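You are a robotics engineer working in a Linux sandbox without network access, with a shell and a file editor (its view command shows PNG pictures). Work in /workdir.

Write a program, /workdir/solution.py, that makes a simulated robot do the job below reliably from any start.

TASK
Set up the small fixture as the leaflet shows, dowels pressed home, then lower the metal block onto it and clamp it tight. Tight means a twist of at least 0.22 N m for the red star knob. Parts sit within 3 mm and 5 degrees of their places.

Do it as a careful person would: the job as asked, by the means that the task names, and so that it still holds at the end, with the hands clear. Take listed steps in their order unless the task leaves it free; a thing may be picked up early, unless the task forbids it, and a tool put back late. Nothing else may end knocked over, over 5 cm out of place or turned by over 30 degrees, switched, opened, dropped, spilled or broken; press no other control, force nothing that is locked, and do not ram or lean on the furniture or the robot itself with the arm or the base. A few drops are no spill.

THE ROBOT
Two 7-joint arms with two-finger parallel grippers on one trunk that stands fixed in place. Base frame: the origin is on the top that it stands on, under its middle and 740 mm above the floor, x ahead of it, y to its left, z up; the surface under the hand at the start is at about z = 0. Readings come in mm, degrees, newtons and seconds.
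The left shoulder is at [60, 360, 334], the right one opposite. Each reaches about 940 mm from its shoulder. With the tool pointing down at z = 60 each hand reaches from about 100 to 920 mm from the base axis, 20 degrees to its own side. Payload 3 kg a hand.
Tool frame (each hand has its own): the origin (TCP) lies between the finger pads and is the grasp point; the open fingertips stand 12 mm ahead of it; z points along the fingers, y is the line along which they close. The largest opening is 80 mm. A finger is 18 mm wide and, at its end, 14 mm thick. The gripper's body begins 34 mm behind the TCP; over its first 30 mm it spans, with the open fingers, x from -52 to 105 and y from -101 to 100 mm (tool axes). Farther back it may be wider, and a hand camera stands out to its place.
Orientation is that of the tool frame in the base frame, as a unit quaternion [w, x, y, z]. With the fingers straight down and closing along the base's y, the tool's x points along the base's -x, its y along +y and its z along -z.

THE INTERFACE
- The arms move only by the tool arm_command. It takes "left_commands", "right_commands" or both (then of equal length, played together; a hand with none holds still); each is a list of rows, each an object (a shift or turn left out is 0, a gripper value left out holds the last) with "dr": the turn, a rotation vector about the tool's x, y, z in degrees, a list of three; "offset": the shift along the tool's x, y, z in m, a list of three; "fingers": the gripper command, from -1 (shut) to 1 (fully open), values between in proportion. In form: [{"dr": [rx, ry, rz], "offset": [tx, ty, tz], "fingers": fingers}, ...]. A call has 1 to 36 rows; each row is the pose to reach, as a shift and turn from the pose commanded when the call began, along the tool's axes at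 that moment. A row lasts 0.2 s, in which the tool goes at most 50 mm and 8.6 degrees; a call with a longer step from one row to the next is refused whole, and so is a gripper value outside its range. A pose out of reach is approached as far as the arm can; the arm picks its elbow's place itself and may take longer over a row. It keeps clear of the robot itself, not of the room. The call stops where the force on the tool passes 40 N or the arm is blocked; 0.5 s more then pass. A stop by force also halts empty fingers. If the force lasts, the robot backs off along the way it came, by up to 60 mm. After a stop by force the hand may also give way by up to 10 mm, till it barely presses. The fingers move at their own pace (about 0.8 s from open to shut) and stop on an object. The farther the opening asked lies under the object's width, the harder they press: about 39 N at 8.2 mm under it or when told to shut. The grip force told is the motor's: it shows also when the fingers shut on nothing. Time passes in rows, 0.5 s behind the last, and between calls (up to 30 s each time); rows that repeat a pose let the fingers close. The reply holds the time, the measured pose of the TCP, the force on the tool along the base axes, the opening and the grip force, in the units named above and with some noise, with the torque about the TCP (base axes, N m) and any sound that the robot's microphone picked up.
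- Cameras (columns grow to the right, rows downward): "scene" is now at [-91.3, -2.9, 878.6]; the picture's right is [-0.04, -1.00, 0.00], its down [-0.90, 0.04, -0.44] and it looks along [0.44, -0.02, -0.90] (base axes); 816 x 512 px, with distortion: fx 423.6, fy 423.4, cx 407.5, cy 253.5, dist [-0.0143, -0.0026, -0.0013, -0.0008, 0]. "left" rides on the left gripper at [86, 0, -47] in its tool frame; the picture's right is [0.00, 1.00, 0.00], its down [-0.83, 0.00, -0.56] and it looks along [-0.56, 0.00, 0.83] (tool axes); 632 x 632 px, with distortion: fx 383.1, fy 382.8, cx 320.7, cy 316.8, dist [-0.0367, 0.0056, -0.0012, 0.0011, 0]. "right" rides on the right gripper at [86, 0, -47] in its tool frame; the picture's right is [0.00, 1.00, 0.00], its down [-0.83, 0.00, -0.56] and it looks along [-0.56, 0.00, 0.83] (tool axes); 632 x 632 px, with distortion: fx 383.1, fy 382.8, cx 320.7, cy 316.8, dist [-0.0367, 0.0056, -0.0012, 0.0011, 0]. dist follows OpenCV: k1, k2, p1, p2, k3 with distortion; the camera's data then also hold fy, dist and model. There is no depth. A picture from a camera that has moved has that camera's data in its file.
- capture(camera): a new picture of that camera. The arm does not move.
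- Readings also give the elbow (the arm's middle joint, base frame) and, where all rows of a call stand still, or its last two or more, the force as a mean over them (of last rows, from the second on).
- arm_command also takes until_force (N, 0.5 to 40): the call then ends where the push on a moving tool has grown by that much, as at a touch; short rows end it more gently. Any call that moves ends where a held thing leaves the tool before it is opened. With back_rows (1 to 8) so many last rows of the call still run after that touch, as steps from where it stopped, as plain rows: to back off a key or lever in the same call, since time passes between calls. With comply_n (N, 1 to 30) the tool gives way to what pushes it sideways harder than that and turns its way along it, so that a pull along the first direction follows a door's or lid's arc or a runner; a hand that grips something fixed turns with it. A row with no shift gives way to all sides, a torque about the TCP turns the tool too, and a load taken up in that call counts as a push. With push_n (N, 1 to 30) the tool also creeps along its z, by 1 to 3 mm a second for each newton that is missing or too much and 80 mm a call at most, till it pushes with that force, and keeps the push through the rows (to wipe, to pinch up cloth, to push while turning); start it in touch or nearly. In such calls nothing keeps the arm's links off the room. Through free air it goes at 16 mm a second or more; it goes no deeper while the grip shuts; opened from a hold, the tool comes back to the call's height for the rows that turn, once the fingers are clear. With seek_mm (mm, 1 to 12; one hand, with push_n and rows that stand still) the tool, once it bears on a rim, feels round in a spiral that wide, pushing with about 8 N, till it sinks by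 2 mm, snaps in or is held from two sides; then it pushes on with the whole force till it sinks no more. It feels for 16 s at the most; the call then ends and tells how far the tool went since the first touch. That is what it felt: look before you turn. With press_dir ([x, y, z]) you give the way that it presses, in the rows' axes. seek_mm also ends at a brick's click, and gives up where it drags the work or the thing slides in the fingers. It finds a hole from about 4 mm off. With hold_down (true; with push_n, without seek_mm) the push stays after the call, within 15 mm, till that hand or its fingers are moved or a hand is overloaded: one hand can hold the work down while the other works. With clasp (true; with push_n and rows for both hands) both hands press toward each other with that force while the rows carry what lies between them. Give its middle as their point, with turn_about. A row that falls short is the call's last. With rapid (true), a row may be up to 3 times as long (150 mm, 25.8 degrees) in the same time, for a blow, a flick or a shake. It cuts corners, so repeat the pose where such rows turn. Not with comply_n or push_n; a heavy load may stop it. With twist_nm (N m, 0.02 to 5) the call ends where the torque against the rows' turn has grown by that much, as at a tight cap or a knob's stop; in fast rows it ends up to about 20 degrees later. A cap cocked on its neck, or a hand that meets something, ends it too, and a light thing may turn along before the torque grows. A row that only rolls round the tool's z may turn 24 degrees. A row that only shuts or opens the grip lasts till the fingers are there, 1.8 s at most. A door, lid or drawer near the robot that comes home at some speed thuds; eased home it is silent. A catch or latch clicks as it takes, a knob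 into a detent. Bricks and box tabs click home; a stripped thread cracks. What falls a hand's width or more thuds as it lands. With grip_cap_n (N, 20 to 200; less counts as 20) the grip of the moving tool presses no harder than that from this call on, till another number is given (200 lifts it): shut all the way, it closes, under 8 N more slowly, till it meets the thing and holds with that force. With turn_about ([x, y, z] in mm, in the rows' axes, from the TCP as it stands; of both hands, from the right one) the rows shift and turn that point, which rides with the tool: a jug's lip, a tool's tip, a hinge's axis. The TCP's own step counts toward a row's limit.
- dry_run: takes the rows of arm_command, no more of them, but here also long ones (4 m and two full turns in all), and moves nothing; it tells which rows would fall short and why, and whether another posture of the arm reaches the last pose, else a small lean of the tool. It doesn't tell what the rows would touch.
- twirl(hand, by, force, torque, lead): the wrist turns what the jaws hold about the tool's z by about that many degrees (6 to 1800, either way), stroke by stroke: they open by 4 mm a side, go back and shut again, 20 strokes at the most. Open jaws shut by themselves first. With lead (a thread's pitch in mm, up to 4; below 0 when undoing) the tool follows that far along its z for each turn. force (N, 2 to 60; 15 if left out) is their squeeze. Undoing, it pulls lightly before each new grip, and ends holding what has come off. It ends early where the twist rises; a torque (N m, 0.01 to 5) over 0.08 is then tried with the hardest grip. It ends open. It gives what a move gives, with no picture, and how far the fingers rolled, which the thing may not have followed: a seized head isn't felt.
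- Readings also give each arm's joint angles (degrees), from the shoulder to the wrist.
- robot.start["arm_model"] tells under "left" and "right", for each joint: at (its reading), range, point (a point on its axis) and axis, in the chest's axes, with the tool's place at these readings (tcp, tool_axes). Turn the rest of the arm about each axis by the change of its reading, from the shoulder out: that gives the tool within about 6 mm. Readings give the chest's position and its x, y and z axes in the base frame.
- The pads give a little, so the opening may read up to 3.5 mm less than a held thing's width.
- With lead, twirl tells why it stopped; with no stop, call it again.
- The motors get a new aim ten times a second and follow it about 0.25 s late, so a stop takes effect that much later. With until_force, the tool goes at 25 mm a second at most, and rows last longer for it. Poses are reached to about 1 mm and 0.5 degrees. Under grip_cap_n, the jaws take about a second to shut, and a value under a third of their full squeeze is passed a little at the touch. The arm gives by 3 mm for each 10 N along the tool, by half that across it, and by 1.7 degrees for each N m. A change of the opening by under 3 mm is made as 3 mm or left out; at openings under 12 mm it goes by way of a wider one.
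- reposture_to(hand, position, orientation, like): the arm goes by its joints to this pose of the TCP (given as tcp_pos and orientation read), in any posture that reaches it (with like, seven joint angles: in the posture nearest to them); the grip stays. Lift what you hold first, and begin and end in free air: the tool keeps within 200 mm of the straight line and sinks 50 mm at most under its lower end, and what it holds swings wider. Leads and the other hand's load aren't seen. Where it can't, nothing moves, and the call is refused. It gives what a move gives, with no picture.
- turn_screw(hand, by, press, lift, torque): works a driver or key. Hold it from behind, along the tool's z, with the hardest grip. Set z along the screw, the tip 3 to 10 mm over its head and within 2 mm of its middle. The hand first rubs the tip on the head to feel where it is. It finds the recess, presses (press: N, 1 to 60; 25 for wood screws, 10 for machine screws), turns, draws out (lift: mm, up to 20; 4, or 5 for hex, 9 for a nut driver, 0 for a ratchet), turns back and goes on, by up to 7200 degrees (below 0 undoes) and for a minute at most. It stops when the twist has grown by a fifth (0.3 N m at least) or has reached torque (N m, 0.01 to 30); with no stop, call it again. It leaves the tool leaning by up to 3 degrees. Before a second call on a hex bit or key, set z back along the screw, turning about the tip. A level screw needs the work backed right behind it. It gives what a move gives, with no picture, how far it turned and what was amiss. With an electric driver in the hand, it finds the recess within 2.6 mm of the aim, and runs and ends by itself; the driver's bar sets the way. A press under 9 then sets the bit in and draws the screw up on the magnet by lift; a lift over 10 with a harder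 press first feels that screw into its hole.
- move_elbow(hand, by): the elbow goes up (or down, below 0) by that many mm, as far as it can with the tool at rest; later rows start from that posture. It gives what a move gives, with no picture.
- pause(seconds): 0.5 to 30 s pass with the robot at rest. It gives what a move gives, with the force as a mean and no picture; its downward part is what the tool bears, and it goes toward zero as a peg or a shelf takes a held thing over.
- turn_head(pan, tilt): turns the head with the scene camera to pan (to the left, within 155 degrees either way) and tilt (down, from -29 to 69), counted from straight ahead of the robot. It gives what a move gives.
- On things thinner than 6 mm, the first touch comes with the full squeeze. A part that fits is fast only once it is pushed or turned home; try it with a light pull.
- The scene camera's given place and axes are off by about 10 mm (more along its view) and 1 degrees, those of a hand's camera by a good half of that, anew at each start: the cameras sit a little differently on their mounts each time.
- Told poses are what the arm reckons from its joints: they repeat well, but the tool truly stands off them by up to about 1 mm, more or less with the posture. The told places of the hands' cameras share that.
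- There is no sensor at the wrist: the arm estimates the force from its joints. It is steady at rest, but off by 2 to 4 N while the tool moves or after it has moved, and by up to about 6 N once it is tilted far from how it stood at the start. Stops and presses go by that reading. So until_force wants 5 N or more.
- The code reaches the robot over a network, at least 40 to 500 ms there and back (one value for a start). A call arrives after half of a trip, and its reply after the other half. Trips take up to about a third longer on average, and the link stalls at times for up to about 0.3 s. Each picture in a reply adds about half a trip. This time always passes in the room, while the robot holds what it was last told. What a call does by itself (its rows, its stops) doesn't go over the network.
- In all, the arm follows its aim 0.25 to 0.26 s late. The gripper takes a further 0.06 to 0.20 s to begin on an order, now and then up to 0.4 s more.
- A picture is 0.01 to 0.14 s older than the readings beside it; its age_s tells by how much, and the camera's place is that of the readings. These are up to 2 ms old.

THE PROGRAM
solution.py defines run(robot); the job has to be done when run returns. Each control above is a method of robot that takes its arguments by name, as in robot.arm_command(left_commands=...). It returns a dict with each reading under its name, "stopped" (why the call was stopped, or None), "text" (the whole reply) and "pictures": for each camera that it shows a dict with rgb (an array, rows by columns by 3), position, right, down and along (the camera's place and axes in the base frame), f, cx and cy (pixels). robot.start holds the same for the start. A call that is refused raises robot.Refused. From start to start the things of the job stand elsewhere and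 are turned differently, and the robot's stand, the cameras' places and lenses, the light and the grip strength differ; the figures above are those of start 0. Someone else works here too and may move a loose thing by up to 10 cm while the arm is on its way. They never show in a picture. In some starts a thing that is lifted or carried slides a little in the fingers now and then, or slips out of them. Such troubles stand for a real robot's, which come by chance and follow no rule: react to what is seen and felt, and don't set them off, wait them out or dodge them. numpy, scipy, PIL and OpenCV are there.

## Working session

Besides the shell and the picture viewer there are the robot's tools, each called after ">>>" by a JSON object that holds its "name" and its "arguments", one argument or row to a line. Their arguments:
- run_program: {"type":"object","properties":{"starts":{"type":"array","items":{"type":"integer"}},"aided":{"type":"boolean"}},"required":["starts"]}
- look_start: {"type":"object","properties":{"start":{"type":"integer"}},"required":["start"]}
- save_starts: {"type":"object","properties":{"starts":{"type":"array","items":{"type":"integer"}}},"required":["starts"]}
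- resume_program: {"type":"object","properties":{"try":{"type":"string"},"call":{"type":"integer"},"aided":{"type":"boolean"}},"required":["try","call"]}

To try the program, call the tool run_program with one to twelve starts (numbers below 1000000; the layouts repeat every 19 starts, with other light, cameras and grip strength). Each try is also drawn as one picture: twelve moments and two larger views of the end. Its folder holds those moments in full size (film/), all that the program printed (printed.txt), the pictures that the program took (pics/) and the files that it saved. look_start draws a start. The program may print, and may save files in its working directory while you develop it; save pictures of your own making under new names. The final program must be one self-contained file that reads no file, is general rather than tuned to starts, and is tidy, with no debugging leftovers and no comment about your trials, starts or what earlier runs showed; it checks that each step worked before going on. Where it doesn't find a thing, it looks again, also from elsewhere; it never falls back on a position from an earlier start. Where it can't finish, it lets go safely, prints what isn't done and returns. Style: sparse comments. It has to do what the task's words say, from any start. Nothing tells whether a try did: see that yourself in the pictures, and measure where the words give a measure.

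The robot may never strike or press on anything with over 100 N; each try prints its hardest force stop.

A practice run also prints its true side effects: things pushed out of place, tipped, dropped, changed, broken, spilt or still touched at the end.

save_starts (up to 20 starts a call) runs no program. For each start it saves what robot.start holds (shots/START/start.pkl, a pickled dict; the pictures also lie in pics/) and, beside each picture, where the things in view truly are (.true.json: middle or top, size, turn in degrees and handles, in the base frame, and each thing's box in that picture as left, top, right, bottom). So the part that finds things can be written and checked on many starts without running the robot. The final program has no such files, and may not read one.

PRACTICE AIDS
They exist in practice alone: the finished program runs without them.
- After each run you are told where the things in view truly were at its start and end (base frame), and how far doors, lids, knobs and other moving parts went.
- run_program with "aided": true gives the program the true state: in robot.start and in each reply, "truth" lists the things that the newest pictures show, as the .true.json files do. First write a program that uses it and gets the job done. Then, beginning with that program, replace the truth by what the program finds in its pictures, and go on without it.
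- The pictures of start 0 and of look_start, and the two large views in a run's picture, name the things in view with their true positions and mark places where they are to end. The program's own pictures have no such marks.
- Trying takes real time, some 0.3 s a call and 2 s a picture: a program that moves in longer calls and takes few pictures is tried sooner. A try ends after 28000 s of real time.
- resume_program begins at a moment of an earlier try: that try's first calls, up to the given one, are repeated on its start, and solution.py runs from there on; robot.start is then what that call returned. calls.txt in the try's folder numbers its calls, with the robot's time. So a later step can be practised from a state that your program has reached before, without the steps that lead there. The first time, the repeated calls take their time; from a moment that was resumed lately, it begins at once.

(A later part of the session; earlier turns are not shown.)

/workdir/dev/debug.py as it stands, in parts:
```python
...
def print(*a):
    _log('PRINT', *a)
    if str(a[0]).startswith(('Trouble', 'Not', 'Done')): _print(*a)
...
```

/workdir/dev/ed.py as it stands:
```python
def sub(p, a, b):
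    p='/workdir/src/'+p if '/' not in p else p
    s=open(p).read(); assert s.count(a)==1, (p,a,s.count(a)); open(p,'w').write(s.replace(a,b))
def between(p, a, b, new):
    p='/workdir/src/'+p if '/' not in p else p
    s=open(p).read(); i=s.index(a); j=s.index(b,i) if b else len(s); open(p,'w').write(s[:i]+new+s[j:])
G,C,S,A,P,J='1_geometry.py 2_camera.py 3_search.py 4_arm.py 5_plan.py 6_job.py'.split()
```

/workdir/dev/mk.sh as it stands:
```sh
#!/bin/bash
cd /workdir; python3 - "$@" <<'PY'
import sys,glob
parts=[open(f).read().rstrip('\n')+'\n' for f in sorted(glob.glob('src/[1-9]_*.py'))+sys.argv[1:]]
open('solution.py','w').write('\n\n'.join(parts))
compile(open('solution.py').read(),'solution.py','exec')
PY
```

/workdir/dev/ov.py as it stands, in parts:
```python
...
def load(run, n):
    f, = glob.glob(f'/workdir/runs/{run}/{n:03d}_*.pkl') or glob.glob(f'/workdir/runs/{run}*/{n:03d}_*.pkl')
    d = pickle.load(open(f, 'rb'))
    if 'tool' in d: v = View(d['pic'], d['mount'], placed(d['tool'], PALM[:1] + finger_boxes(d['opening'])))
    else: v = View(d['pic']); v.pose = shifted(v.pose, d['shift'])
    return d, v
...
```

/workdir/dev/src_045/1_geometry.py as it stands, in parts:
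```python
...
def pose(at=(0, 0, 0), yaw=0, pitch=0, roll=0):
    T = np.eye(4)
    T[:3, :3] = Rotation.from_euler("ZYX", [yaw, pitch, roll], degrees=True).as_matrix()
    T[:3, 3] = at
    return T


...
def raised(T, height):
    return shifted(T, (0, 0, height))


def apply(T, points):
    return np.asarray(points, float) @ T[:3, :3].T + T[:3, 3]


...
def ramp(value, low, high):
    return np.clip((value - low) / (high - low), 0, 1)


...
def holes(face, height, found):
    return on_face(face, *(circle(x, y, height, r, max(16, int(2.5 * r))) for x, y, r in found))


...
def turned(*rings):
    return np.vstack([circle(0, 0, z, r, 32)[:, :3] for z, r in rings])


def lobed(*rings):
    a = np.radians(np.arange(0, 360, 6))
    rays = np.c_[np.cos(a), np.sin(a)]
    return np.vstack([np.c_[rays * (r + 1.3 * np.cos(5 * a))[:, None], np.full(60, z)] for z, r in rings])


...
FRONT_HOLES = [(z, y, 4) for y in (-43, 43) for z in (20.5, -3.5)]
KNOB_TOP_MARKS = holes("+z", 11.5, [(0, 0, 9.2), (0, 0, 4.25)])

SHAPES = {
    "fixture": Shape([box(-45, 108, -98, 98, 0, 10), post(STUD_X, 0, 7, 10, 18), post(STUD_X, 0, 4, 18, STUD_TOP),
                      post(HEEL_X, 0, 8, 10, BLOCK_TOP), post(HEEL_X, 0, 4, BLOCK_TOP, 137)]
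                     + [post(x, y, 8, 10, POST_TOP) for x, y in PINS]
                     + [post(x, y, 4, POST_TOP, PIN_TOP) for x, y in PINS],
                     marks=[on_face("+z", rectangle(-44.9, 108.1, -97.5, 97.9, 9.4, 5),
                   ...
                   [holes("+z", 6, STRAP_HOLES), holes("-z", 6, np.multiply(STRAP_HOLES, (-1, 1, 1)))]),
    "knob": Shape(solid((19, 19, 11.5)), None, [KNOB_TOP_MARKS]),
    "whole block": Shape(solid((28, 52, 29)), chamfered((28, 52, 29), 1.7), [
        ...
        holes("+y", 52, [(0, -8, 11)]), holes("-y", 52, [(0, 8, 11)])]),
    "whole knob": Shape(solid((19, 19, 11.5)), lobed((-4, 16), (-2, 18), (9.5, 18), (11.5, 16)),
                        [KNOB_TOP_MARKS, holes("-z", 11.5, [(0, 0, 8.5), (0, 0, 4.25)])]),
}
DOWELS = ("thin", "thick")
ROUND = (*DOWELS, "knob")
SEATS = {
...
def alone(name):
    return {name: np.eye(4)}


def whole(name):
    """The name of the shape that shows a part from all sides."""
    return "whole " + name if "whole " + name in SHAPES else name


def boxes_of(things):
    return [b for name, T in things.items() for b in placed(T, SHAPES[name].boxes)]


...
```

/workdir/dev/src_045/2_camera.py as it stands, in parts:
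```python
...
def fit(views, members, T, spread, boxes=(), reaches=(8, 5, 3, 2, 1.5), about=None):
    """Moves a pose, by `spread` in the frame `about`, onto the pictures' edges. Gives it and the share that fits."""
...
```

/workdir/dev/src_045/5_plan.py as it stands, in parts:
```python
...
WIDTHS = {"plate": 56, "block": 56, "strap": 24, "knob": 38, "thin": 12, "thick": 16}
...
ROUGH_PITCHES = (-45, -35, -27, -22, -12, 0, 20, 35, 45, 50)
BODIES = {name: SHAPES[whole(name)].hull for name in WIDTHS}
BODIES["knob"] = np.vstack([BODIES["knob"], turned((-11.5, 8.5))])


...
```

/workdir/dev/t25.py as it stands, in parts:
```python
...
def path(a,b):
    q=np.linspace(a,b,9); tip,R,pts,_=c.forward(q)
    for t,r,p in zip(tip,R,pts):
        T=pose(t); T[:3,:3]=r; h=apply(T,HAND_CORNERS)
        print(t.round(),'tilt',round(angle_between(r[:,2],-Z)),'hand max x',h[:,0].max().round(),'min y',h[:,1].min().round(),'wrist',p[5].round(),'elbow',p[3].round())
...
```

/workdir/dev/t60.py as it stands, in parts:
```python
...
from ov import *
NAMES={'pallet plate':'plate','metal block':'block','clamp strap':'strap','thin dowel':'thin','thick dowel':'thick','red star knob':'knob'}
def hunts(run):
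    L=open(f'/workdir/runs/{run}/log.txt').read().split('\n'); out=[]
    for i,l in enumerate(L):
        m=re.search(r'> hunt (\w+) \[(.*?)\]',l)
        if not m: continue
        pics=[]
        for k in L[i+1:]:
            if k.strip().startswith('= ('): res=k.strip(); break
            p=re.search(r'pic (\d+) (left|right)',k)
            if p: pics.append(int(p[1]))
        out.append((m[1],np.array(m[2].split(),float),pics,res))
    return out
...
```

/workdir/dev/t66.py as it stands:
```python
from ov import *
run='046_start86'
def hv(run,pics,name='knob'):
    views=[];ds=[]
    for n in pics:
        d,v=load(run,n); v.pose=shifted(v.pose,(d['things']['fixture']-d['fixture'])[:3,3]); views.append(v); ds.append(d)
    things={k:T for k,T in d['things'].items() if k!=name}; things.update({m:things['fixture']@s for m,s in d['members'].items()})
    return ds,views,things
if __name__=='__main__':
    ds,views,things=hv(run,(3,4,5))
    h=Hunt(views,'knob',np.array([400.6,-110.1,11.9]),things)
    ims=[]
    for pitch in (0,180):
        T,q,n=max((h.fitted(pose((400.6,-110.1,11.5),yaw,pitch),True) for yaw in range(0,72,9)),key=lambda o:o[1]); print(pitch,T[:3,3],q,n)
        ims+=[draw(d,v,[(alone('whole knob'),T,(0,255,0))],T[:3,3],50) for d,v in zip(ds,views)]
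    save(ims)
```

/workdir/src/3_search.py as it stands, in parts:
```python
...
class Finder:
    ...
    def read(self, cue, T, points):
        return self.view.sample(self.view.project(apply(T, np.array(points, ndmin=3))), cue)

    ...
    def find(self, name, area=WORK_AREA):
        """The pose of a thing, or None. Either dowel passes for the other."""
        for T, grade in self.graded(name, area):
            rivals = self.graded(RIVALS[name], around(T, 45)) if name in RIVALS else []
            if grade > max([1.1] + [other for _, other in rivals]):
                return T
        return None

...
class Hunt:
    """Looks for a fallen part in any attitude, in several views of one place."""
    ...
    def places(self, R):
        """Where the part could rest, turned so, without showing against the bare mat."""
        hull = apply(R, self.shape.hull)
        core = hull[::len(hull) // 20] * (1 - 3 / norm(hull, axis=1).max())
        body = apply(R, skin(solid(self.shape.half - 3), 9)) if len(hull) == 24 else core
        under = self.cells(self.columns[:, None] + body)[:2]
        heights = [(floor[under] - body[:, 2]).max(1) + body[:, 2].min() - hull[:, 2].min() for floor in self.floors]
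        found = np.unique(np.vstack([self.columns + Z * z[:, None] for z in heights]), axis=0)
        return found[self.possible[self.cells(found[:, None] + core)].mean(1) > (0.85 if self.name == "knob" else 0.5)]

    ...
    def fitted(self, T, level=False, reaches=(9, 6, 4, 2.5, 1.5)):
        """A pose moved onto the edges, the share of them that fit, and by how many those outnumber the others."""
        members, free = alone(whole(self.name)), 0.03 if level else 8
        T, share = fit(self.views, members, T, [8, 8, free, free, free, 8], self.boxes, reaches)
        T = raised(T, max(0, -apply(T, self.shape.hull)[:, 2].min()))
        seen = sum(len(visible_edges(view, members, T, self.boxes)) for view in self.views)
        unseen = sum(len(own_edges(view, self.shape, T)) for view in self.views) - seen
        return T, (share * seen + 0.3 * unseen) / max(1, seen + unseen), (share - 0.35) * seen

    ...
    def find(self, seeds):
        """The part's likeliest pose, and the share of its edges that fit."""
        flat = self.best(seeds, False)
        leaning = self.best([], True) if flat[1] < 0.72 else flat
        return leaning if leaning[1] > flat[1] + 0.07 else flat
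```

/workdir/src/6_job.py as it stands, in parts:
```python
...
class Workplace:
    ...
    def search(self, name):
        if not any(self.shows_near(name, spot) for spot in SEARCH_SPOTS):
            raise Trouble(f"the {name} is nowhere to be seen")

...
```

View /workdir/dev/a.png

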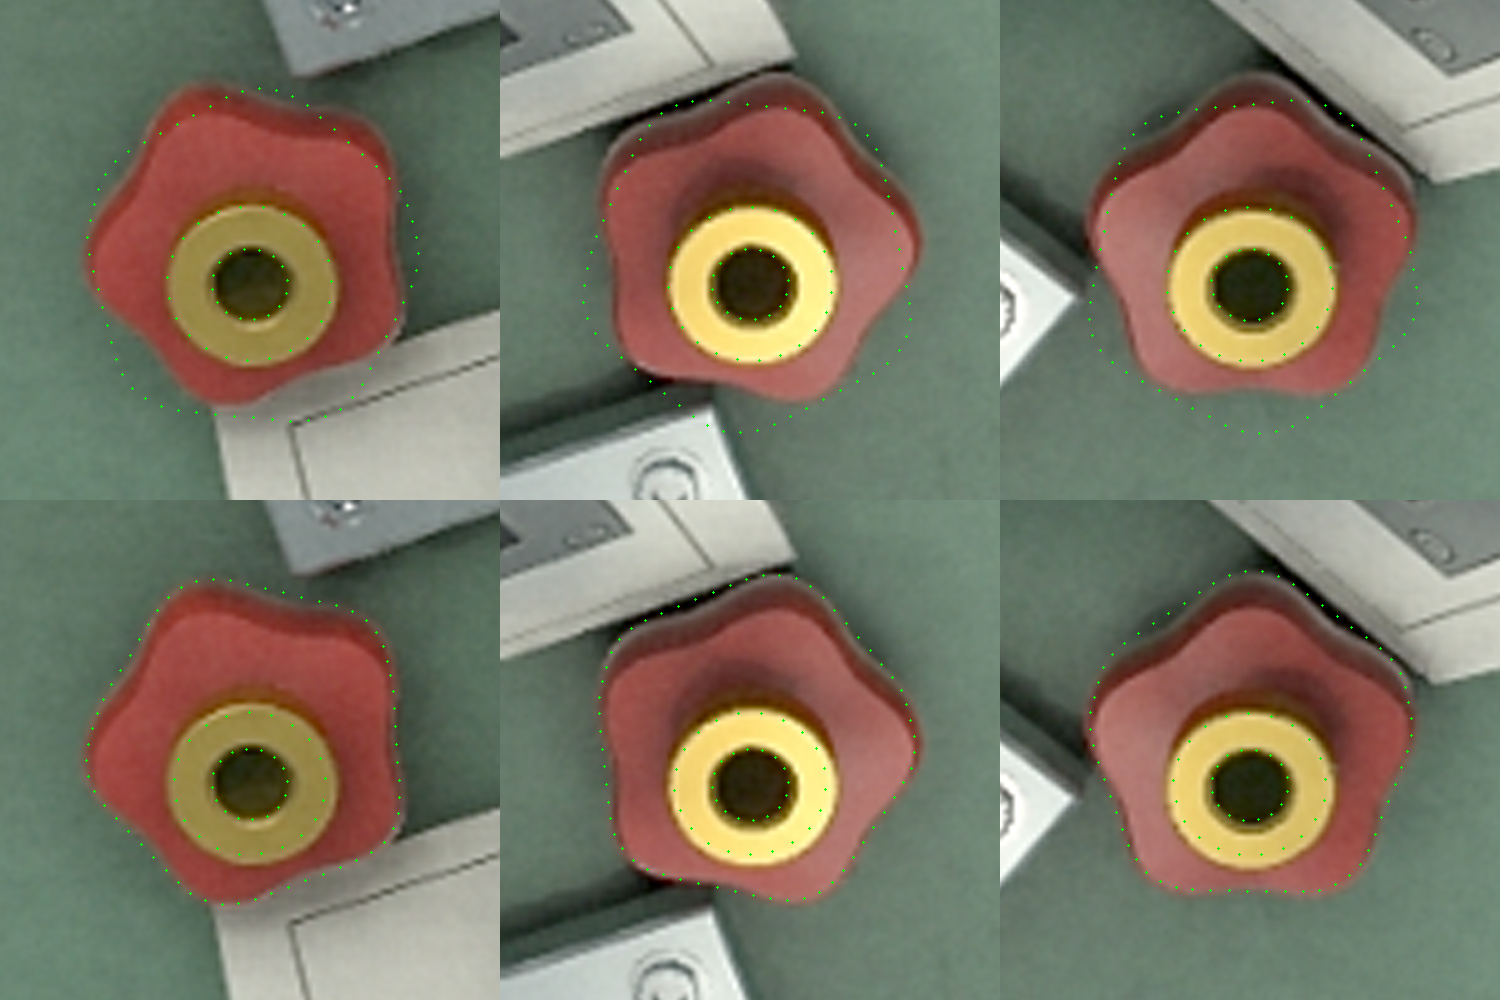

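```bash
cd /workdir/dev && cat > t67.py <<'E'
import re,os,sys
from ov import *
from t66 import hv
sys.argv=['x','none']
from t60 import hunts
sets=[]
for run in sorted(os.listdir('/workdir/runs')):
    if int(run[:3])<31 or not os.path.exists(f'/workdir/runs/{run}/log.txt'): continue
    L=open(f'/workdir/runs/{run}/log.txt').read()
    if '> hunt knob' not in L: continue
    k=0
    try: hs=hunts(run)
    except Exception as e: print(run,e); continue
    for name,spot,pics,res in hs:
        m=re.search(r'<\[(.*?)\] y.*>, (0\.\d+)',res)
        if name!='knob' or len(pics)<2 or not m or float(m[2])<0.5: continue
        k+=1
        if k>3: break
        ds,views,things=hv(run,pics)
        h=Hunt(views,'knob',np.array(m[1].split(),float),things)
        T,q=h.find([])
        tr=[(t['centre'],t['tilt']) for t in ds[-1]['truth'] if t['name']=='red star knob']
        print(run,pics,T[:3,3],T[2,:3],round(q,2),tr,flush=True)
        sets.append((run,pics,T))
pickle.dump(sets,open('knobs.pkl','wb'))
E
timeout 570 python3 t67.py
```

```text
031_start54 [86, 87, 88] [367.34 -70.01  12.3 ] [ 0.03 -0.02  1.  ] 0.77 [([366.0, -69.0, 12.0], 0)]
034_start57 [49, 50, 51] [ 410.24 -181.58   16.16] [-0.62  0.23  0.75] 0.86 [([410.0, -180.0, 15.0], 39)]
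034_start57 [56, 57, 58] [ 447.01 -145.35   12.9 ] [-0.04  0.01  1.  ] 0.76 [([446.0, -144.0, 12.0], 0)]
034_start57 [65, 66, 67] [ 407.06 -212.57   15.65] [-0.26  0.61  0.75] 0.77 [([407.0, -212.0, 15.0], 42)]
038_start109 [51, 52] [ 187.87 -287.2    11.46] [ 0.01 -0.01  1.  ] 0.94 [([189.0, -286.0, 12.0], 0)]
038_start109 [58, 59] [ 188.2  -286.98   11.71] [ 0.02 -0.01  1.  ] 0.94 [([189.0, -286.0, 12.0], 0)]
038_start109 [65, 66] [ 187.84 -287.07   11.37] [ 0.02 -0.01  1.  ] 0.95 [([189.0, -286.0, 12.0], 0)]
038_start62 [60, 61, 62] [ 474.7  -374.41   12.79] [ 0.05 -0.02  1.  ] 0.73 [([475.0, -373.0, 12.0], 0)]
038_start69 [72, 73, 74] [ 367.93 -445.62   15.43] [-0.57  0.36  0.74] 0.84 [([367.0, -446.0, 15.0], 42)]
038_start69 [79, 80, 81] [ 399.88 -399.81   12.04] [0.03 0.01 1.  ] 0.85 [([399.0, -400.0, 12.0], 0)]
038_start69 [87, 88, 89] [ 409.91 -355.23   11.99] [ 0.03 -0.03  1.  ] 0.84 [([409.0, -355.0, 12.0], 0)]
038_start72 [60, 61, 62] [ 435.9  -153.73   13.19] [-0.03  0.04  1.  ] 0.72 [([435.0, -154.0, 12.0], 0)]
039_start70 [58, 59, 60] [ 282.62 -414.77   11.81] [ 0.02  0.   -1.  ] 0.68 [([284.0, -415.0, 12.0], 180)]
039_start70 [65, 66, 67] [ 400.9  -432.83   19.36] [-1.    0.01  0.04] 0.81 [([406.0, -440.0, 18.0], 90)]
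039_start70 [71, 72, 73] [ 423.69 -427.08   18.2 ] [-0.83  0.56  0.02] 0.73 [([424.0, -427.0, 18.0], 90)]
040_start109 [59, 60, 61] [ 270.61 -193.03    4.47] [-0.01 -0.03  1.  ] 0.73 [([271.0, -192.0, 12.0], 180)]
040_start109 [65, 66, 67] [ 308.98 -186.97    4.56] [-0.03 -0.01  1.  ] 0.66 [([310.0, -185.0, 12.0], 180)]
040_start109 [72, 73, 74] [ 318.46 -200.32    4.28] [-0.01  0.01  1.  ] 0.68 [([319.0, -199.0, 12.0], 180)]
040_start81 [71, 72, 73] [ 452.44 -202.04   11.66] [0.02 0.01 1.  ] 0.76 [([453.0, -202.0, 12.0], 0)]
040_start81 [79, 80, 81] [ 548.51 -368.64   11.67] [-0.01 -0.01  1.  ] 0.78 [([548.0, -368.0, 12.0], 0)]
040_start81 [87, 88, 89] [ 482.46 -259.05   11.7 ] [ 0.02 -0.02  1.  ] 0.82 [([482.0, -258.0, 12.0], 0)]
045_start86 [48, 49, 50] [ 400.66 -110.1    11.76] [-0.01 -0.01 -1.  ] 0.59 []
045_start86 [52, 53, 54] [ 400.86 -110.11   11.95] [-0.02 -0.02 -1.  ] 0.56 []
045_start86 [56, 57, 58] [ 401.8  -109.92   12.15] [ 0.09 -0.02  1.  ] 0.58 []
045_start89 [147, 148] [ 188.52 -400.07   11.45] [ 0.02 -0.03  1.  ] 0.91 [([189.0, -402.0, 12.0], 0)]
045_start95 [52, 53, 54] [ 367.1  -294.81   11.87] [ 0.04 -0.    1.  ] 0.83 [([367.0, -294.0, 12.0], 0)]
046_start86 [3, 4, 5] [ 402.12 -109.47   11.83] [0.13 0.01 0.99] 0.57 []
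046_start86 [20, 21, 22] [ 396.98 -169.54   11.68] [-0.01  0.   -1.  ] 0.66 []
046_start86 [26, 27, 28] [ 363.93 -327.21   16.37] [-0.61  0.33  0.72] 0.73 [([363.0, -327.0, 15.0], 42)]
```

```bash
cd /workdir/dev && cat > t68.py <<'E'
from ov import *
from t66 import hv
import ov
sets=pickle.load(open('knobs.pkl','rb'))
data=[]
def model(p):
    hub,top,hole,amp,z0,r0,z1,r1,z2,r2,z3,r3=p
    a=np.radians(np.arange(0,360,6)); rays=np.c_[np.cos(a),np.sin(a)]
    hull=np.vstack([np.c_[rays*(r+amp*np.cos(5*a))[:,None],np.full(60,z)] for z,r in ((z0,r0),(z1,r1),(z2,r2),(z3,r3))])
    s=SHAPES['whole knob']; s.hull=hull; s.marks=np.vstack([holes('+z',11.5,[(0,0,top),(0,0,hole)]),holes('-z',11.5,[(0,0,hub),(0,0,hole)])])
p=np.array([9.2,9.2,4.25,1.3,-4,16,-2,18,9.5,18,11.5,16])
model(p)
seen={}
for run,pics,T in sets:
    seen[run]=seen.get(run,0)+1
    if seen[run]>2 and run not in('034_start57',): continue
    ds,views,things=hv(run,pics); boxes=boxes_of(things)
    if run in('040_start109','045_start86') or (run,pics[0])==('046_start86',3):
        T=max((fit(views,alone('whole knob'),pose((*T[:2,3],11.5),y,180),[8]*6,boxes,(9,6,4,2.5,1.5)) for y in range(0,72,12)),key=lambda o:o[1])[0]
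    data.append([run,views,boxes,T])
def score(p,update=False):
    model(p); out=[]
    for d in data:
        T,q=fit(d[1],alone('whole knob'),d[3],[8]*6,d[2],(2.5,1.5)); out.append(q)
        if update: d[3]=T
    return np.array(out)
w=np.array([2.5 if d[3][2,2]<0.9 else 1 for d in data])
s=score(p,True); print(s,[round(d[3][2,2],1) for d in data]); best=s@w/w.sum()
for step in (0.8,0.4,0.4,0.2):
    for k in range(len(p)):
        for sign in (1,-1):
            while True:
                q=p.copy(); q[k]+=sign*step*(0.4 if k<4 else 1)
                v=score(q)@w/w.sum()
                if v>best+0.001: p,best=q,v
                else: break
    print(p,best,flush=True); s=score(p,True)
print(s); print([d[3][2,3].round(1) for d in data])
E
timeout 570 python3 t68.py
```

```text
[0.78 0.85 0.75 0.76 0.94 0.94 0.71 0.83 0.86 0.73 0.79 0.77 0.9  0.84 0.75 0.78 0.74 0.73 0.9  0.83 0.71 0.83] [np.float64(1.0), np.float64(0.8), np.float64(1.0), np.float64(0.7), np.float64(1.0), np.float64(1.0), np.float64(1.0), np.float64(0.7), np.float64(1.0), np.float64(1.0), np.float64(-1.0), np.float64(0.0), np.float64(-1.0), np.float64(-1.0), np.float64(1.0), np.float64(1.0), np.float64(-1.0), np.float64(-1.0), np.float64(1.0), np.float64(1.0), np.float64(-1.0), np.float64(-1.0)]
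[ 9.2   9.2   4.25  1.3  -4.   15.2  -1.2  18.    7.9  18.   11.5  16.  ] 0.8712981890299495
[ 9.2   9.2   4.25  1.46 -4.   15.2  -0.8  18.    7.9  18.   11.5  16.  ] 0.8818441634794871
[ 9.36  9.2   4.41  1.46 -4.   15.6  -0.8  18.    7.9  18.   11.5  16.  ] 0.8857012545360506
[ 9.36  9.2   4.41  1.46 -4.   15.8  -0.8  17.8   7.9  18.   11.5  16.  ] 0.8890736464170097
[0.86 0.94 0.88 0.86 0.99 0.97 0.86 0.95 0.97 0.9  0.85 0.84 0.96 0.94 0.82 0.89 0.83 0.79 0.95 0.87 0.82 0.93]
[np.float64(12.0), np.float64(16.2), np.float64(12.9), np.float64(15.6), np.float64(11.5), np.float64(11.7), np.float64(12.8), np.float64(15.4), np.float64(12.1), np.float64(13.1), np.float64(11.6), np.float64(18.0), np.float64(12.2), np.float64(11.7), np.float64(11.8), np.float64(11.9), np.float64(12.6), np.float64(12.4), np.float64(11.3), np.float64(11.8), np.float64(12.4), np.float64(12.0)]
```

```bash
cd /workdir && PYTHONPATH=dev python3 - <<'E'
from ed import *
sub(G,"(r + 1.3 * np.cos(5 * a))","(r + 1.45 * np.cos(5 * a))")
sub(G,'''lobed((-4, 16), (-2, 18), (9.5, 18), (11.5, 16)),
                        [KNOB_TOP_MARKS, holes("-z", 11.5, [(0, 0, 8.5), (0, 0, 4.25)])]),''','''lobed((-4, 15.7), (-1, 18), (8, 18), (11.5, 16)),
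                        [holes(face, 11.5, KNOB_RINGS) for face in ("+z", "-z")]),''')
sub(G,'''KNOB_TOP_MARKS = holes("+z", 11.5, [(0, 0, 9.2), (0, 0, 4.25)])''','''KNOB_RINGS = [(0, 0, 9.25), (0, 0, 4.3)]''')
sub(G,'''None, [KNOB_TOP_MARKS]),''','''None, [holes("+z", 11.5, KNOB_RINGS)]),''')
sub(G,'''DOWELS = ("thin", "thick")
''','''# The points on which a part can rest. The knob's hub is no part of its outline.
BODIES = {name: shape.hull for name, shape in SHAPES.items()}
BODIES["knob"] = np.vstack([BODIES["whole knob"], turned((-11.5, 9))])
DOWELS = ("thin", "thick")
''')
sub(P,'''BODIES = {name: SHAPES[whole(name)].hull for name in WIDTHS}
BODIES["knob"] = np.vstack([BODIES["knob"], turned((-11.5, 8.5))])
''','')
sub(S,"hull = apply(R, self.shape.hull)","hull = apply(R, BODIES[self.name])")
sub(S,'''        T = raised(T, max(0, -apply(T, self.shape.hull)[:, 2].min()))
''','''        sunk = max(0, -apply(T, BODIES[self.name])[:, 2].min())
        T, share = raised(T, sunk), share * ramp(sunk, 10, 3)
''')
E
cd dev; timeout 570 python3 t67.py
```

```text
031_start54 [86, 87, 88] [367.16 -70.23  12.18] [ 0.01 -0.01  1.  ] 0.85 [([366.0, -69.0, 12.0], 0)]
034_start57 [49, 50, 51] [ 410.17 -181.56   16.06] [0.62 0.18 0.77] 0.95 [([410.0, -180.0, 15.0], 39)]
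034_start57 [56, 57, 58] [ 446.78 -145.44   13.  ] [0.01 0.01 1.  ] 0.88 [([446.0, -144.0, 12.0], 0)]
034_start57 [65, 66, 67] [ 407.04 -212.52   15.48] [-0.24  0.61  0.76] 0.87 [([407.0, -212.0, 15.0], 42)]
038_start109 [51, 52] [ 187.9  -287.15   11.65] [ 0.01 -0.01  1.  ] 0.96 [([189.0, -286.0, 12.0], 0)]
038_start109 [58, 59] [ 188.22 -286.95   11.68] [ 0.02 -0.01  1.  ] 0.97 [([189.0, -286.0, 12.0], 0)]
038_start109 [65, 66] [ 187.92 -287.04   11.68] [ 0.02 -0.01  1.  ] 0.97 [([189.0, -286.0, 12.0], 0)]
038_start62 [60, 61, 62] [ 474.44 -374.36   12.92] [0.02 0.   1.  ] 0.86 [([475.0, -373.0, 12.0], 0)]
038_start69 [72, 73, 74] [ 367.84 -445.55   15.48] [-0.56  0.38  0.74] 0.95 [([367.0, -446.0, 15.0], 42)]
038_start69 [79, 80, 81] [ 399.66 -399.76   12.13] [0.01 0.01 1.  ] 0.96 [([399.0, -400.0, 12.0], 0)]
038_start69 [87, 88, 89] [ 409.78 -355.14   12.06] [ 0.02 -0.01  1.  ] 0.94 [([409.0, -355.0, 12.0], 0)]
038_start72 [60, 61, 62] [ 435.75 -153.85   13.26] [ 0.03 -0.01  1.  ] 0.9 [([435.0, -154.0, 12.0], 0)]
039_start70 [58, 59, 60] [ 282.73 -414.62   11.8 ] [ 0.02  0.   -1.  ] 0.87 [([284.0, -415.0, 12.0], 180)]
039_start70 [65, 66, 67] [ 400.89 -432.76   19.47] [-1.    0.02  0.04] 0.87 [([406.0, -440.0, 18.0], 90)]
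039_start70 [71, 72, 73] [ 423.7  -427.04   18.35] [-0.81  0.58  0.03] 0.78 [([424.0, -427.0, 18.0], 90)]
040_start109 [59, 60, 61] [ 270.67 -193.08   12.  ] [ 0.01 -0.01 -1.  ] 0.95 [([271.0, -192.0, 12.0], 180)]
040_start109 [65, 66, 67] [ 309.15 -186.94   11.81] [-0.   -0.02 -1.  ] 0.9 [([310.0, -185.0, 12.0], 180)]
040_start109 [72, 73, 74] [ 318.51 -200.27   11.75] [ 0.   -0.01 -1.  ] 0.92 [([319.0, -199.0, 12.0], 180)]
040_start81 [71, 72, 73] [ 452.39 -202.09   11.8 ] [0.01 0.01 1.  ] 0.83 [([453.0, -202.0, 12.0], 0)]
040_start81 [79, 80, 81] [ 548.55 -368.46   11.94] [ 0.01 -0.    1.  ] 0.89 [([548.0, -368.0, 12.0], 0)]
040_start81 [87, 88, 89] [ 482.44 -258.84   11.89] [ 0.02 -0.    1.  ] 0.94 [([482.0, -258.0, 12.0], 0)]
045_start86 [48, 49, 50] [ 400.67 -110.11   12.3 ] [-0.01 -0.   -1.  ] 0.77 []
045_start86 [52, 53, 54] [ 400.79 -110.23   12.14] [-0.01 -0.01 -1.  ] 0.73 []
045_start86 [56, 57, 58] [ 400.82 -110.42   12.31] [-0.02 -0.01 -1.  ] 0.72 []
045_start89 [147, 148] [ 188.39 -400.18   11.77] [ 0.02 -0.03  1.  ] 0.94 [([189.0, -402.0, 12.0], 0)]
045_start95 [52, 53, 54] [ 367.12 -294.8    11.87] [0.01 0.03 1.  ] 0.88 [([367.0, -294.0, 12.0], 0)]
046_start86 [3, 4, 5] [ 400.84 -110.21   12.27] [-0.02  0.   -1.  ] 0.73 []
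046_start86 [20, 21, 22] [ 397.03 -169.49   11.94] [-0.01 -0.   -1.  ] 0.94 []
046_start86 [26, 27, 28] [ 363.94 -327.3    16.35] [-0.59  0.37  0.72] 0.8 [([363.0, -327.0, 15.0], 42)]
```

```bash
cd /workdir && diff -r dev/src_045 src; cd dev; (timeout 560 python3 t60.py thin,thick,strap,plate,block $(cd ../runs; ls -d 045_* | sed 's/$/:3/') > b1.txt 2>&1 &) ; timeout 560 python3 t60.py thin,thick,strap,plate,block $(cd ../runs; ls -d 040_* | sed 's/$/:3/') > b2.txt 2>&1; sleep 5; cat b1.txt b2.txt | sed 's/array//g' | cut -c1-230
```

```text
diff -r dev/src_045/1_geometry.py src/1_geometry.py
132c132
<     return np.vstack([np.c_[rays * (r + 1.3 * np.cos(5 * a))[:, None], np.full(60, z)] for z, r in rings])
---
>     return np.vstack([np.c_[rays * (r + 1.45 * np.cos(5 * a))[:, None], np.full(60, z)] for z, r in rings])
210c210
< KNOB_TOP_MARKS = holes("+z", 11.5, [(0, 0, 9.2), (0, 0, 4.25)])
---
> KNOB_RINGS = [(0, 0, 9.25), (0, 0, 4.3)]
229c229
<     "knob": Shape(solid((19, 19, 11.5)), None, [KNOB_TOP_MARKS]),
---
>     "knob": Shape(solid((19, 19, 11.5)), None, [holes("+z", 11.5, KNOB_RINGS)]),
235,236c235,236
<     "whole knob": Shape(solid((19, 19, 11.5)), lobed((-4, 16), (-2, 18), (9.5, 18), (11.5, 16)),
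<                         [KNOB_TOP_MARKS, holes("-z", 11.5, [(0, 0, 8.5), (0, 0, 4.25)])]),
---
>     "whole knob": Shape(solid((19, 19, 11.5)), lobed((-4, 15.7), (-1, 18), (8, 18), (11.5, 16)),
>                         [holes(face, 11.5, KNOB_RINGS) for face in ("+z", "-z")]),
237a238,240
> # The points on which a part can rest. The knob's hub is no part of its outline.
> BODIES = {name: shape.hull for name, shape in SHAPES.items()}
> BODIES["knob"] = np.vstack([BODIES["whole knob"], turned((-11.5, 9))])
diff -r dev/src_045/3_search.py src/3_search.py
133c133
<         disc = circle(0, 0, 0, 1)[:, [2, 0, 1]]
---
>         disc = turned((0, 1.5), (0, 3))[:, [2, 0, 1]]
135,136c135
<         inside, outside = (np.median(self.read(self.green, T, middles[:, None] + disc * r), 1) for r in (1.5, 6.5))
<         has_holes = np.median(outside - inside) > 0.25
---
>         has_holes = np.median(self.read(self.green, T, middles[:, None] + disc).std(1)) > 0.09
216c215
<         hull = apply(R, self.shape.hull)
---
>         hull = apply(R, BODIES[self.name])
245c244,245
<         T = raised(T, max(0, -apply(T, self.shape.hull)[:, 2].min()))
---
>         sunk = max(0, -apply(T, BODIES[self.name])[:, 2].min())
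>         T, share = raised(T, sunk), share * ramp(sunk, 10, 3)
diff -r dev/src_045/5_plan.py src/5_plan.py
10,11d9
< BODIES = {name: SHAPES[whole(name)].hull for name in WIDTHS}
< BODIES["knob"] = np.vstack([BODIES["knob"], turned((-11.5, 8.5))])
diff -r dev/src_045/6_job.py src/6_job.py
234c234,236
<         for side in (0, 120, 240):
---
>         close = [((0, 15, -12, 30), range(yaw - 40, yaw + 41, 20), 200 + 1.3 * half.max()) for yaw in (0, 120, 240)]
>         distant = [((0, -12, -24), (yaw, yaw + 20), 340) for yaw in range(0, 360, 60)]
>         for side in close + distant:
236,237c238
<                 arm, view = self.look_at(spot + (0, 0, 8), (), (0, 15, -12, 30), range(side - 40, side + 41, 20),
<                                          200 + 1.3 * half.max(), without=[name])
---
>                 arm, view = self.look_at(spot + (0, 0, 8), (), *side, without=[name])
239a241,242
>             if len(views) == 3:
>                 break
446a450,453
> 
>         def contacts(way):
>             return (np.abs(apply(inv(shifted(T, way + 4 * Z)), room.points)) < SHAPES[name].half + 2).all(1).sum()
> 
450c457
<                 if distance(near(room.points, T[:3, 3] + way, 120), boxes_of({name: raised(shifted(T, way), 4)})) < 2:
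---
>                 if contacts(way) > contacts(0 * way):
045_start83 thin 22 now (([479.9, 132.5,   6. ]), ([-100.,   -0.,   -0.])) 0.65 | was <[479.9 132.4   6. ] y-71.8>, 0.6559633027522935) | true [([480.0, 131.0, 6.0], -161.0, 90)]
045_start83 thin 30 now (([468. ,  76.2,   6. ]), ([-100.,   -0.,    0.])) 0.49 | was <[468.   76.2   6. ] y-39.2>, 0.5) | true [([468.0, 75.0, 6.0], -129.0, 90)]
045_start83 thin 34 now None 0 | was None, 0) | true [([468.0, 75.0, 6.0], -129.0, 90)]
045_start89 plate 19 now (([189.4, -96.2,  30.3]), ([98.,  2., 21.])) 0.44 | was <[224.5 -98.2  59.2] y-0.7>, 0.9202852614896989) | true [([225.0, -100.0, 59.0], -90.0, 0)]
045_start89 thick 32 now (([408.5,  25.4,   8. ]), ([-100.,   -0.,    0.])) 0.58 | was <[408.7  25.5   8. ] y-44.7>, 0.576036866359447) | true [([409.0, 24.0, 8.0], 48.0, 90)]
045_start89 thick 44 now (([417.5,  42.1,   8. ]), ([-100.,    0.,    0.])) 0.53 | was <[417.5  42.1   8. ] y-64.2>, 0.5261467889908257) | true [([416.0, 40.0, 8.0], -153.0, 90)]
045_start91 plate 14 now (([302. , 411.8,   9. ]), ([  0.,  -0., 100.])) 0.98 | was <[302.  411.8   9. ] y4.6>, 0.9802955665024631) | true [([302.0, 411.0, 9.0], -85.0, 0)]
040_start109 thick 33 now (([234.7,  67.3,   8. ]), ([-100.,    0.,   -0.])) 0.61 | was <[234.7  67.1   8. ] y-176.9>, 0.6101694915254238) | true [([235.0, 68.0, 8.0], -88.0, 90)]
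040_start65 plate 15 now (([253.9, 323.1,   9. ]), ([ -0.,  -0., 100.])) 0.96 | was <[253.9 323.1   9. ] y-71.4>, 0.9626016260162602) | true [([255.0, 324.0, 9.0], -162.0, 0)]
040_start65 plate 23 now (([298.3, 282.3,   9. ]), ([ -0.,  -0., 100.])) 0.91 | was <[298.3 282.3   9. ] y-72.0>, 0.9157723577235773) | true [([299.0, 283.0, 9.0], -162.0, 0)]
040_start65 thin 41 now (([621.7, 182.3,   6. ]), ([-100.,    0.,    0.])) 0.51 | was <[624.5 179.4   7.3] y41.8>, 0.5345735027223231) | true [([624.0, 181.0, 8.0], -46.0, 99)]
040_start75 thin 27 now None 0 | was None, 0) | true [([261.0, 95.0, 6.0], 124.0, 90)]
040_start75 thin 31 now (([262. ,  95.6,   6. ]), ([-100.,    0.,   -0.])) 0.68 | was <[262.   95.6   6. ] y-146.9>, 0.6697247706422018) | true [([261.0, 95.0, 6.0], 124.0, 90)]
040_start75 thick 49 now (([439.9, 155.4,   8. ]), ([-100.,   -0.,   -0.])) 0.62 | was <[439.9 155.4   8. ] y108.0>, 0.6144329896907216) | true [([439.0, 156.0, 8.0], -162.0, 90)]
040_start76 thick 26 now (([288.1, 226.2,   8. ]), ([-100.,    0.,    0.])) 0.69 | was <[288.1 226.2   8. ] y19.1>, 0.6836734693877551) | true [([289.0, 226.0, 8.0], -71.0, 90)]
040_start77 thick 26 now (([451.3,  83. ,   8. ]), ([-100.,    0.,    0.])) 0.73 | was <[451.3  83.    8. ] y-37.4>, 0.7258064516129032) | true [([450.0, 83.0, 8.0], -128.0, 90)]
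040_start78 plate 15 now (([310. , 211.2,   9. ]), ([  -0.,   -0., -100.])) 0.87 | was <[310.  211.2   9. ] y71.0>, 0.8742632612966601) | true [([311.0, 212.0, 9.0], -19.0, 180)]
040_start78 plate 21 now (([330.6, 208.4,   9. ]), ([   0.,   -0., -100.])) 0.85 | was <[330.6 208.4   9. ] y68.6>, 0.8490196078431372) | true []
040_start78 plate 28 now (([434. , 389.6,  37.6]), ([-99.,  -7.,  -9.])) 0.19 | was <[440.3 440.6  79. ] y175.2>, 0.8265060240963855) | true [([442.0, 441.0, 79.0], 90.0, 90)]
040_start79 thick 31 now (([293.3,  20.7,   8. ]), ([-100.,    0.,    0.])) 0.77 | was <[293.3  20.7   8. ] y112.8>, 0.7644628099173554) | true [([294.0, 20.0, 8.0], -158.0, 90)]
040_start81 thick 30 now (([135.2, 119.5,   8. ]), ([-100.,   -0.,   -0.])) 0.65 | was <[135.2 119.5   8. ] y179.7>, 0.6479591836734694) | true [([135.0, 120.0, 8.0], -91.0, 90)]
040_start81 block 46 now (([239. , -99.9,  29.5]), ([ -1.,  -0., 100.])) 0.76 | was <[239.  -99.9  29.5] y-164.7>, 0.7605890129978944) | true [([239.0, -99.0, 29.0], 105.0, 0)]
```

```bash
cd /workdir && awk 'length>120' src/*.py; cp -r src dev/src_047 && dev/mk.sh dev/debug.py && df -h /workdir | tail -1
```

```text
/dev/vda        252G   16G   66G  20% /
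```

>>> {"name": "run_program", "arguments": {
  "starts": [96,97,98,99,100,101,102,103,104,105,106,107],
  "aided": true
}}

```text
start 96: the program ran to its end; ended at 933 s after 376 calls; force stops 0; side effects: none; picture: runs/047_start96/film.png
truly, at the start (base frame, mm): pallet plate middle [191.0, 181.0, 9.0], turned 170.0 degrees; metal block middle [256.0, -305.0, 29.0], turned 151.0 degrees; clamp strap middle [393.0, -452.0, 6.0], turned 107.0 degrees; thin dowel middle [354.0, 129.0, 6.0], turned 161.0 degrees; thick dowel middle [384.0, 77.0, 8.0], turned -137.0 degrees; red star knob middle [602.0, -300.0, 12.0], turned 88.0 degrees; leaflet middle [587.0, -14.0, 133.0], turned -93.0 degrees; dowel holder middle [415.0, 170.0, 8.0], turned -90.0 degrees
truly, at the end (base frame, mm): pallet plate middle [325.0, -50.0, 59.0], turned -90.0 degrees; metal block middle [324.0, -50.0, 97.0], turned -90.0 degrees; clamp strap middle [380.0, -50.0, 132.0], turned -90.0 degrees; red star knob middle [387.0, -50.0, 150.0], turned 128.0 degrees
Done: the block is clamped.

start 97: the program ran to its end; ended at 1010 s after 480 calls; force stops 0; side effects: none; picture: runs/047_start97/film.png
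truly, at the start (base frame, mm): pallet plate middle [245.0, 259.0, 9.0], turned 41.0 degrees; metal block middle [147.0, -57.0, 29.0], turned 180.0 degrees; clamp strap middle [179.0, -253.0, 6.0], turned 63.0 degrees; thin dowel middle [301.0, 420.0, 6.0], turned 106.0 degrees; thick dowel middle [168.0, 54.0, 8.0], turned -172.0 degrees; red star knob middle [405.0, -249.0, 12.0], turned 110.0 degrees; leaflet middle [623.0, -6.0, 133.0], turned -88.0 degrees; dowel holder middle [415.0, 270.0, 8.0], turned -90.0 degrees
truly, at the end (base frame, mm): pallet plate middle [325.0, 50.0, 59.0], turned -90.0 degrees; metal block middle [324.0, 50.0, 97.0], turned -90.0 degrees; clamp strap middle [380.0, 50.0, 132.0], turned -90.0 degrees; red star knob middle [387.0, 50.0, 150.0], turned -60.0 degrees
Done: the block is clamped.

start 98: the program ran to its end; ended at 1149 s after 574 calls; force stops 0; side effects: none; picture: runs/047_start98/film.png
truly, at the start (base frame, mm): pallet plate middle [293.0, 187.0, 9.0], turned 180.0 degrees; metal block middle [339.0, -334.0, 29.0], turned 104.0 degrees; clamp strap middle [231.0, -277.0, 6.0], turned 8.0 degrees; thin dowel middle [220.0, 1.0, 6.0], turned 38.0 degrees; thick dowel middle [315.0, 24.0, 8.0], turned 113.0 degrees; leaflet middle [587.0, -58.0, 133.0], turned -81.0 degrees; dowel holder middle [415.0, 70.0, 8.0], turned -90.0 degrees
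truly, at the end (base frame, mm): pallet plate middle [325.0, -150.0, 59.0], turned -90.0 degrees; metal block middle [324.0, -150.0, 97.0], turned -90.0 degrees; clamp strap middle [380.0, -150.0, 132.0], turned -90.0 degrees; red star knob middle [387.0, -150.0, 150.0], turned -23.0 degrees
Done: the block is clamped.

start 99: the program ran to its end; ended at 1046 s after 429 calls; force stops 0; side effects: none; picture: runs/047_start99/film.png
truly, at the start (base frame, mm): pallet plate middle [149.0, 163.0, 9.0], turned -87.0 degrees; metal block middle [267.0, -259.0, 29.0], turned -42.0 degrees; clamp strap middle [397.0, -311.0, 6.0], turned 20.0 degrees; thin dowel middle [262.0, 160.0, 6.0], turned 25.0 degrees; thick dowel middle [306.0, 195.0, 8.0], turned 6.0 degrees; red star knob middle [206.0, -114.0, 12.0], turned -63.0 degrees; leaflet middle [553.0, -61.0, 133.0], turned -87.0 degrees; dowel holder middle [365.0, 220.0, 8.0], turned -90.0 degrees
truly, at the end (base frame, mm): pallet plate middle [275.0, 0.0, 59.0], turned -90.0 degrees; metal block middle [274.0, 0.0, 97.0], turned -90.0 degrees; clamp strap middle [330.0, 0.0, 132.0], turned -90.0 degrees; red star knob middle [337.0, 0.0, 150.0], turned 97.0 degrees
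Done: the block is clamped.

start 100: the program ran to its end; ended at 984 s after 465 calls; force stops 0; side effects: none; picture: runs/047_start100/film.png
truly, at the start (base frame, mm): pallet plate middle [377.0, 263.0, 9.0], turned 164.0 degrees; metal block middle [168.0, -106.0, 29.0], turned 160.0 degrees; clamp strap middle [432.0, -319.0, 6.0], turned -139.0 degrees; thin dowel middle [231.0, 18.0, 6.0], turned -175.0 degrees; thick dowel middle [175.0, 56.0, 8.0], turned 23.0 degrees; red star knob middle [459.0, -512.0, 12.0], turned -117.0 degrees; leaflet middle [626.0, -42.0, 133.0], turned -88.0 degrees; dowel holder middle [415.0, 120.0, 8.0], turned -90.0 degrees
truly, at the end (base frame, mm): pallet plate middle [325.0, -100.0, 59.0], turned -90.0 degrees; metal block middle [325.0, -100.0, 97.0], turned -90.0 degrees; clamp strap middle [380.0, -100.0, 132.0], turned -90.0 degrees; red star knob middle [387.0, -100.0, 150.0], turned -162.0 degrees
Trouble: the plate is no longer where it was
Done: the block is clamped.

start 101: the program ran to its end; ended at 1513 s after 662 calls; force stops 0; side effects: none; picture: runs/047_start101/film.png
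truly, at the start (base frame, mm): pallet plate middle [76.0, 140.0, 9.0], turned -46.0 degrees; metal block middle [205.0, -197.0, 29.0], turned -11.0 degrees; clamp strap middle [343.0, -392.0, 6.0], turned -141.0 degrees; thin dowel middle [298.0, 193.0, 6.0], turned -25.0 degrees; thick dowel middle [210.0, -104.0, 8.0], turned 30.0 degrees; red star knob middle [375.0, -202.0, 12.0], turned -110.0 degrees; leaflet middle [549.0, -34.0, 133.0], turned -97.0 degrees; dowel holder middle [365.0, 220.0, 8.0], turned -90.0 degrees
truly, at the end (base frame, mm): pallet plate middle [275.0, 0.0, 59.0], turned -90.0 degrees; metal block middle [274.0, 0.0, 97.0], turned -90.0 degrees; clamp strap middle [330.0, 0.0, 132.0], turned -90.0 degrees; red star knob middle [337.0, 0.0, 150.0], turned -171.0 degrees
Trouble: the thin was not lifted
Trouble: the thick was not lifted
Trouble: the right arm was stopped on its way: stopped in row 15 (right hand): the held thing left the tool; the commanded pose is now the measured one
Done: the block is clamped.

start 102: the program ran to its end; ended at 1405 s after 604 calls; force stops 0; side effects: none; picture: runs/047_start102/film.png
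truly, at the start (base frame, mm): pallet plate middle [224.0, 247.0, 9.0], turned 134.0 degrees; metal block middle [198.0, -63.0, 29.0], turned 104.0 degrees; clamp strap middle [409.0, -387.0, 6.0], turned -65.0 degrees; thin dowel middle [488.0, 181.0, 6.0], turned 111.0 degrees; thick dowel middle [312.0, 120.0, 8.0], turned 20.0 degrees; red star knob middle [299.0, -225.0, 12.0], turned 30.0 degrees; leaflet middle [584.0, -116.0, 133.0], turned -95.0 degrees; dowel holder middle [415.0, 170.0, 8.0], turned -90.0 degrees
truly, at the end (base frame, mm): pallet plate middle [325.0, -50.0, 59.0], turned -90.0 degrees; metal block middle [325.0, -51.0, 97.0], turned -90.0 degrees; clamp strap middle [380.0, -51.0, 132.0], turned -90.0 degrees; red star knob middle [387.0, -50.0, 150.0], turned 52.0 degrees
Trouble: the thin is no longer where it was
Trouble: the block does not sit in the fingers
Trouble: the block slipped out
Done: the block is clamped.

start 103: the program ran to its end; ended at 897 s after 421 calls; force stops 0; side effects: none; picture: runs/047_start103/film.png
truly, at the start (base frame, mm): pallet plate middle [254.0, 324.0, 9.0], turned -164.0 degrees; metal block middle [237.0, -273.0, 29.0], turned 59.0 degrees; clamp strap middle [390.0, -306.0, 6.0], turned -46.0 degrees; thin dowel middle [389.0, 305.0, 6.0], turned -118.0 degrees; thick dowel middle [349.0, 117.0, 8.0], turned 151.0 degrees; red star knob middle [496.0, -272.0, 12.0], turned 96.0 degrees; leaflet middle [631.0, -35.0, 133.0], turned -90.0 degrees; dowel holder middle [415.0, 170.0, 8.0], turned -90.0 degrees
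truly, at the end (base frame, mm): pallet plate middle [325.0, -50.0, 59.0], turned -90.0 degrees; metal block middle [325.0, -50.0, 97.0], turned -90.0 degrees; clamp strap middle [380.0, -50.0, 132.0], turned -90.0 degrees; red star knob middle [387.0, -50.0, 150.0], turned 11.0 degrees
Trouble: the thin is no longer where it was
Done: the block is clamped.

start 104: the program ran to its end; ended at 1520 s after 614 calls; force stops 0; side effects: none; picture: runs/047_start104/film.png
truly, at the start (base frame, mm): pallet plate middle [124.0, 135.0, 9.0], turned -158.0 degrees; metal block middle [124.0, -136.0, 29.0], turned 171.0 degrees; clamp strap middle [445.0, -322.0, 6.0], turned -162.0 degrees; thin dowel middle [442.0, 173.0, 6.0], turned 157.0 degrees; thick dowel middle [287.0, 338.0, 8.0], turned 83.0 degrees; red star knob middle [264.0, -212.0, 12.0], turned 113.0 degrees; leaflet middle [604.0, 91.0, 133.0], turned -86.0 degrees; dowel holder middle [415.0, 270.0, 8.0], turned -90.0 degrees
truly, at the end (base frame, mm): pallet plate middle [325.0, 50.0, 59.0], turned -90.0 degrees; metal block middle [325.0, 50.0, 97.0], turned -90.0 degrees; clamp strap middle [380.0, 50.0, 132.0], turned -90.0 degrees; red star knob middle [387.0, 50.0, 150.0], turned 52.0 degrees
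Trouble: the right arm was stopped on its way: stopped in row 12 (right hand): the held thing left the tool; the commanded pose is now the measured one
Trouble: the right arm was stopped on its way: stopped in row 7 (right hand): the held thing left the tool; the commanded pose is now the measured one
Trouble: the thick was not lifted
Done: the block is clamped.

start 105: the program ran to its end; ended at 1143 s after 460 calls; force stops 0; side effects: none; picture: runs/047_start105/film.png
truly, at the start (base frame, mm): pallet plate middle [180.0, 201.0, 9.0], turned 161.0 degrees; metal block middle [83.0, -196.0, 29.0], turned -130.0 degrees; clamp strap middle [344.0, -240.0, 6.0], turned -97.0 degrees; thin dowel middle [312.0, 399.0, 6.0], turned -95.0 degrees; thick dowel middle [295.0, 190.0, 8.0], turned 59.0 degrees; red star knob middle [444.0, -191.0, 12.0], turned -41.0 degrees; leaflet middle [515.0, 89.0, 133.0], turned -90.0 degrees; dowel holder middle [365.0, 220.0, 8.0], turned -90.0 degrees
truly, at the end (base frame, mm): pallet plate middle [275.0, 0.0, 59.0], turned -90.0 degrees; metal block middle [275.0, -1.0, 97.0], turned -90.0 degrees; clamp strap middle [330.0, 0.0, 132.0], turned -90.0 degrees; red star knob middle [337.0, 0.0, 150.0], turned 50.0 degrees
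Trouble: the plate is no longer where it was
Trouble: the thin was not lifted
Done: the block is clamped.

start 106: the program ran to its end; ended at 1039 s after 469 calls; force stops 1, the hardest at 40 N; side effects: none; picture: runs/047_start106/film.png
truly, at the start (base frame, mm): pallet plate middle [155.0, 179.0, 9.0], turned -104.0 degrees; metal block middle [219.0, -314.0, 29.0], turned -59.0 degrees; clamp strap middle [353.0, -403.0, 6.0], turned 81.0 degrees; thin dowel middle [478.0, -48.0, 6.0], turned 128.0 degrees; thick dowel middle [476.0, 54.0, 8.0], turned 0.0 degrees; red star knob middle [560.0, -438.0, 12.0], turned -4.0 degrees; leaflet middle [612.0, -81.0, 133.0], turned -92.0 degrees; dowel holder middle [415.0, 120.0, 8.0], turned -90.0 degrees
truly, at the end (base frame, mm): pallet plate middle [325.0, -100.0, 59.0], turned -90.0 degrees; metal block middle [325.0, -100.0, 97.0], turned -90.0 degrees; clamp strap middle [380.0, -100.0, 132.0], turned -90.0 degrees; red star knob middle [387.0, -100.0, 150.0], turned -57.0 degrees
Done: the block is clamped.

start 107: the program ran to its end; ended at 1454 s after 595 calls; force stops 0; side effects: none; picture: runs/047_start107/film.png
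truly, at the start (base frame, mm): pallet plate middle [128.0, 173.0, 9.0], turned 113.0 degrees; metal block middle [397.0, -334.0, 29.0], turned -43.0 degrees; clamp strap middle [232.0, -291.0, 6.0], turned -124.0 degrees; thin dowel middle [169.0, -112.0, 6.0], turned 163.0 degrees; thick dowel middle [304.0, 74.0, 8.0], turned -41.0 degrees; red star knob middle [250.0, -482.0, 12.0], turned 168.0 degrees; leaflet middle [567.0, -115.0, 133.0], turned -90.0 degrees; dowel holder middle [365.0, 120.0, 8.0], turned -90.0 degrees
truly, at the end (base frame, mm): pallet plate middle [275.0, -100.0, 59.0], turned -90.0 degrees; metal block middle [276.0, -100.0, 97.0], turned -90.0 degrees; clamp strap middle [330.0, -100.0, 132.0], turned -90.0 degrees; red star knob middle [337.0, -100.0, 150.0], turned -54.0 degrees
Trouble: the left arm was stopped on its way: None
Done: the block is clamped.
```

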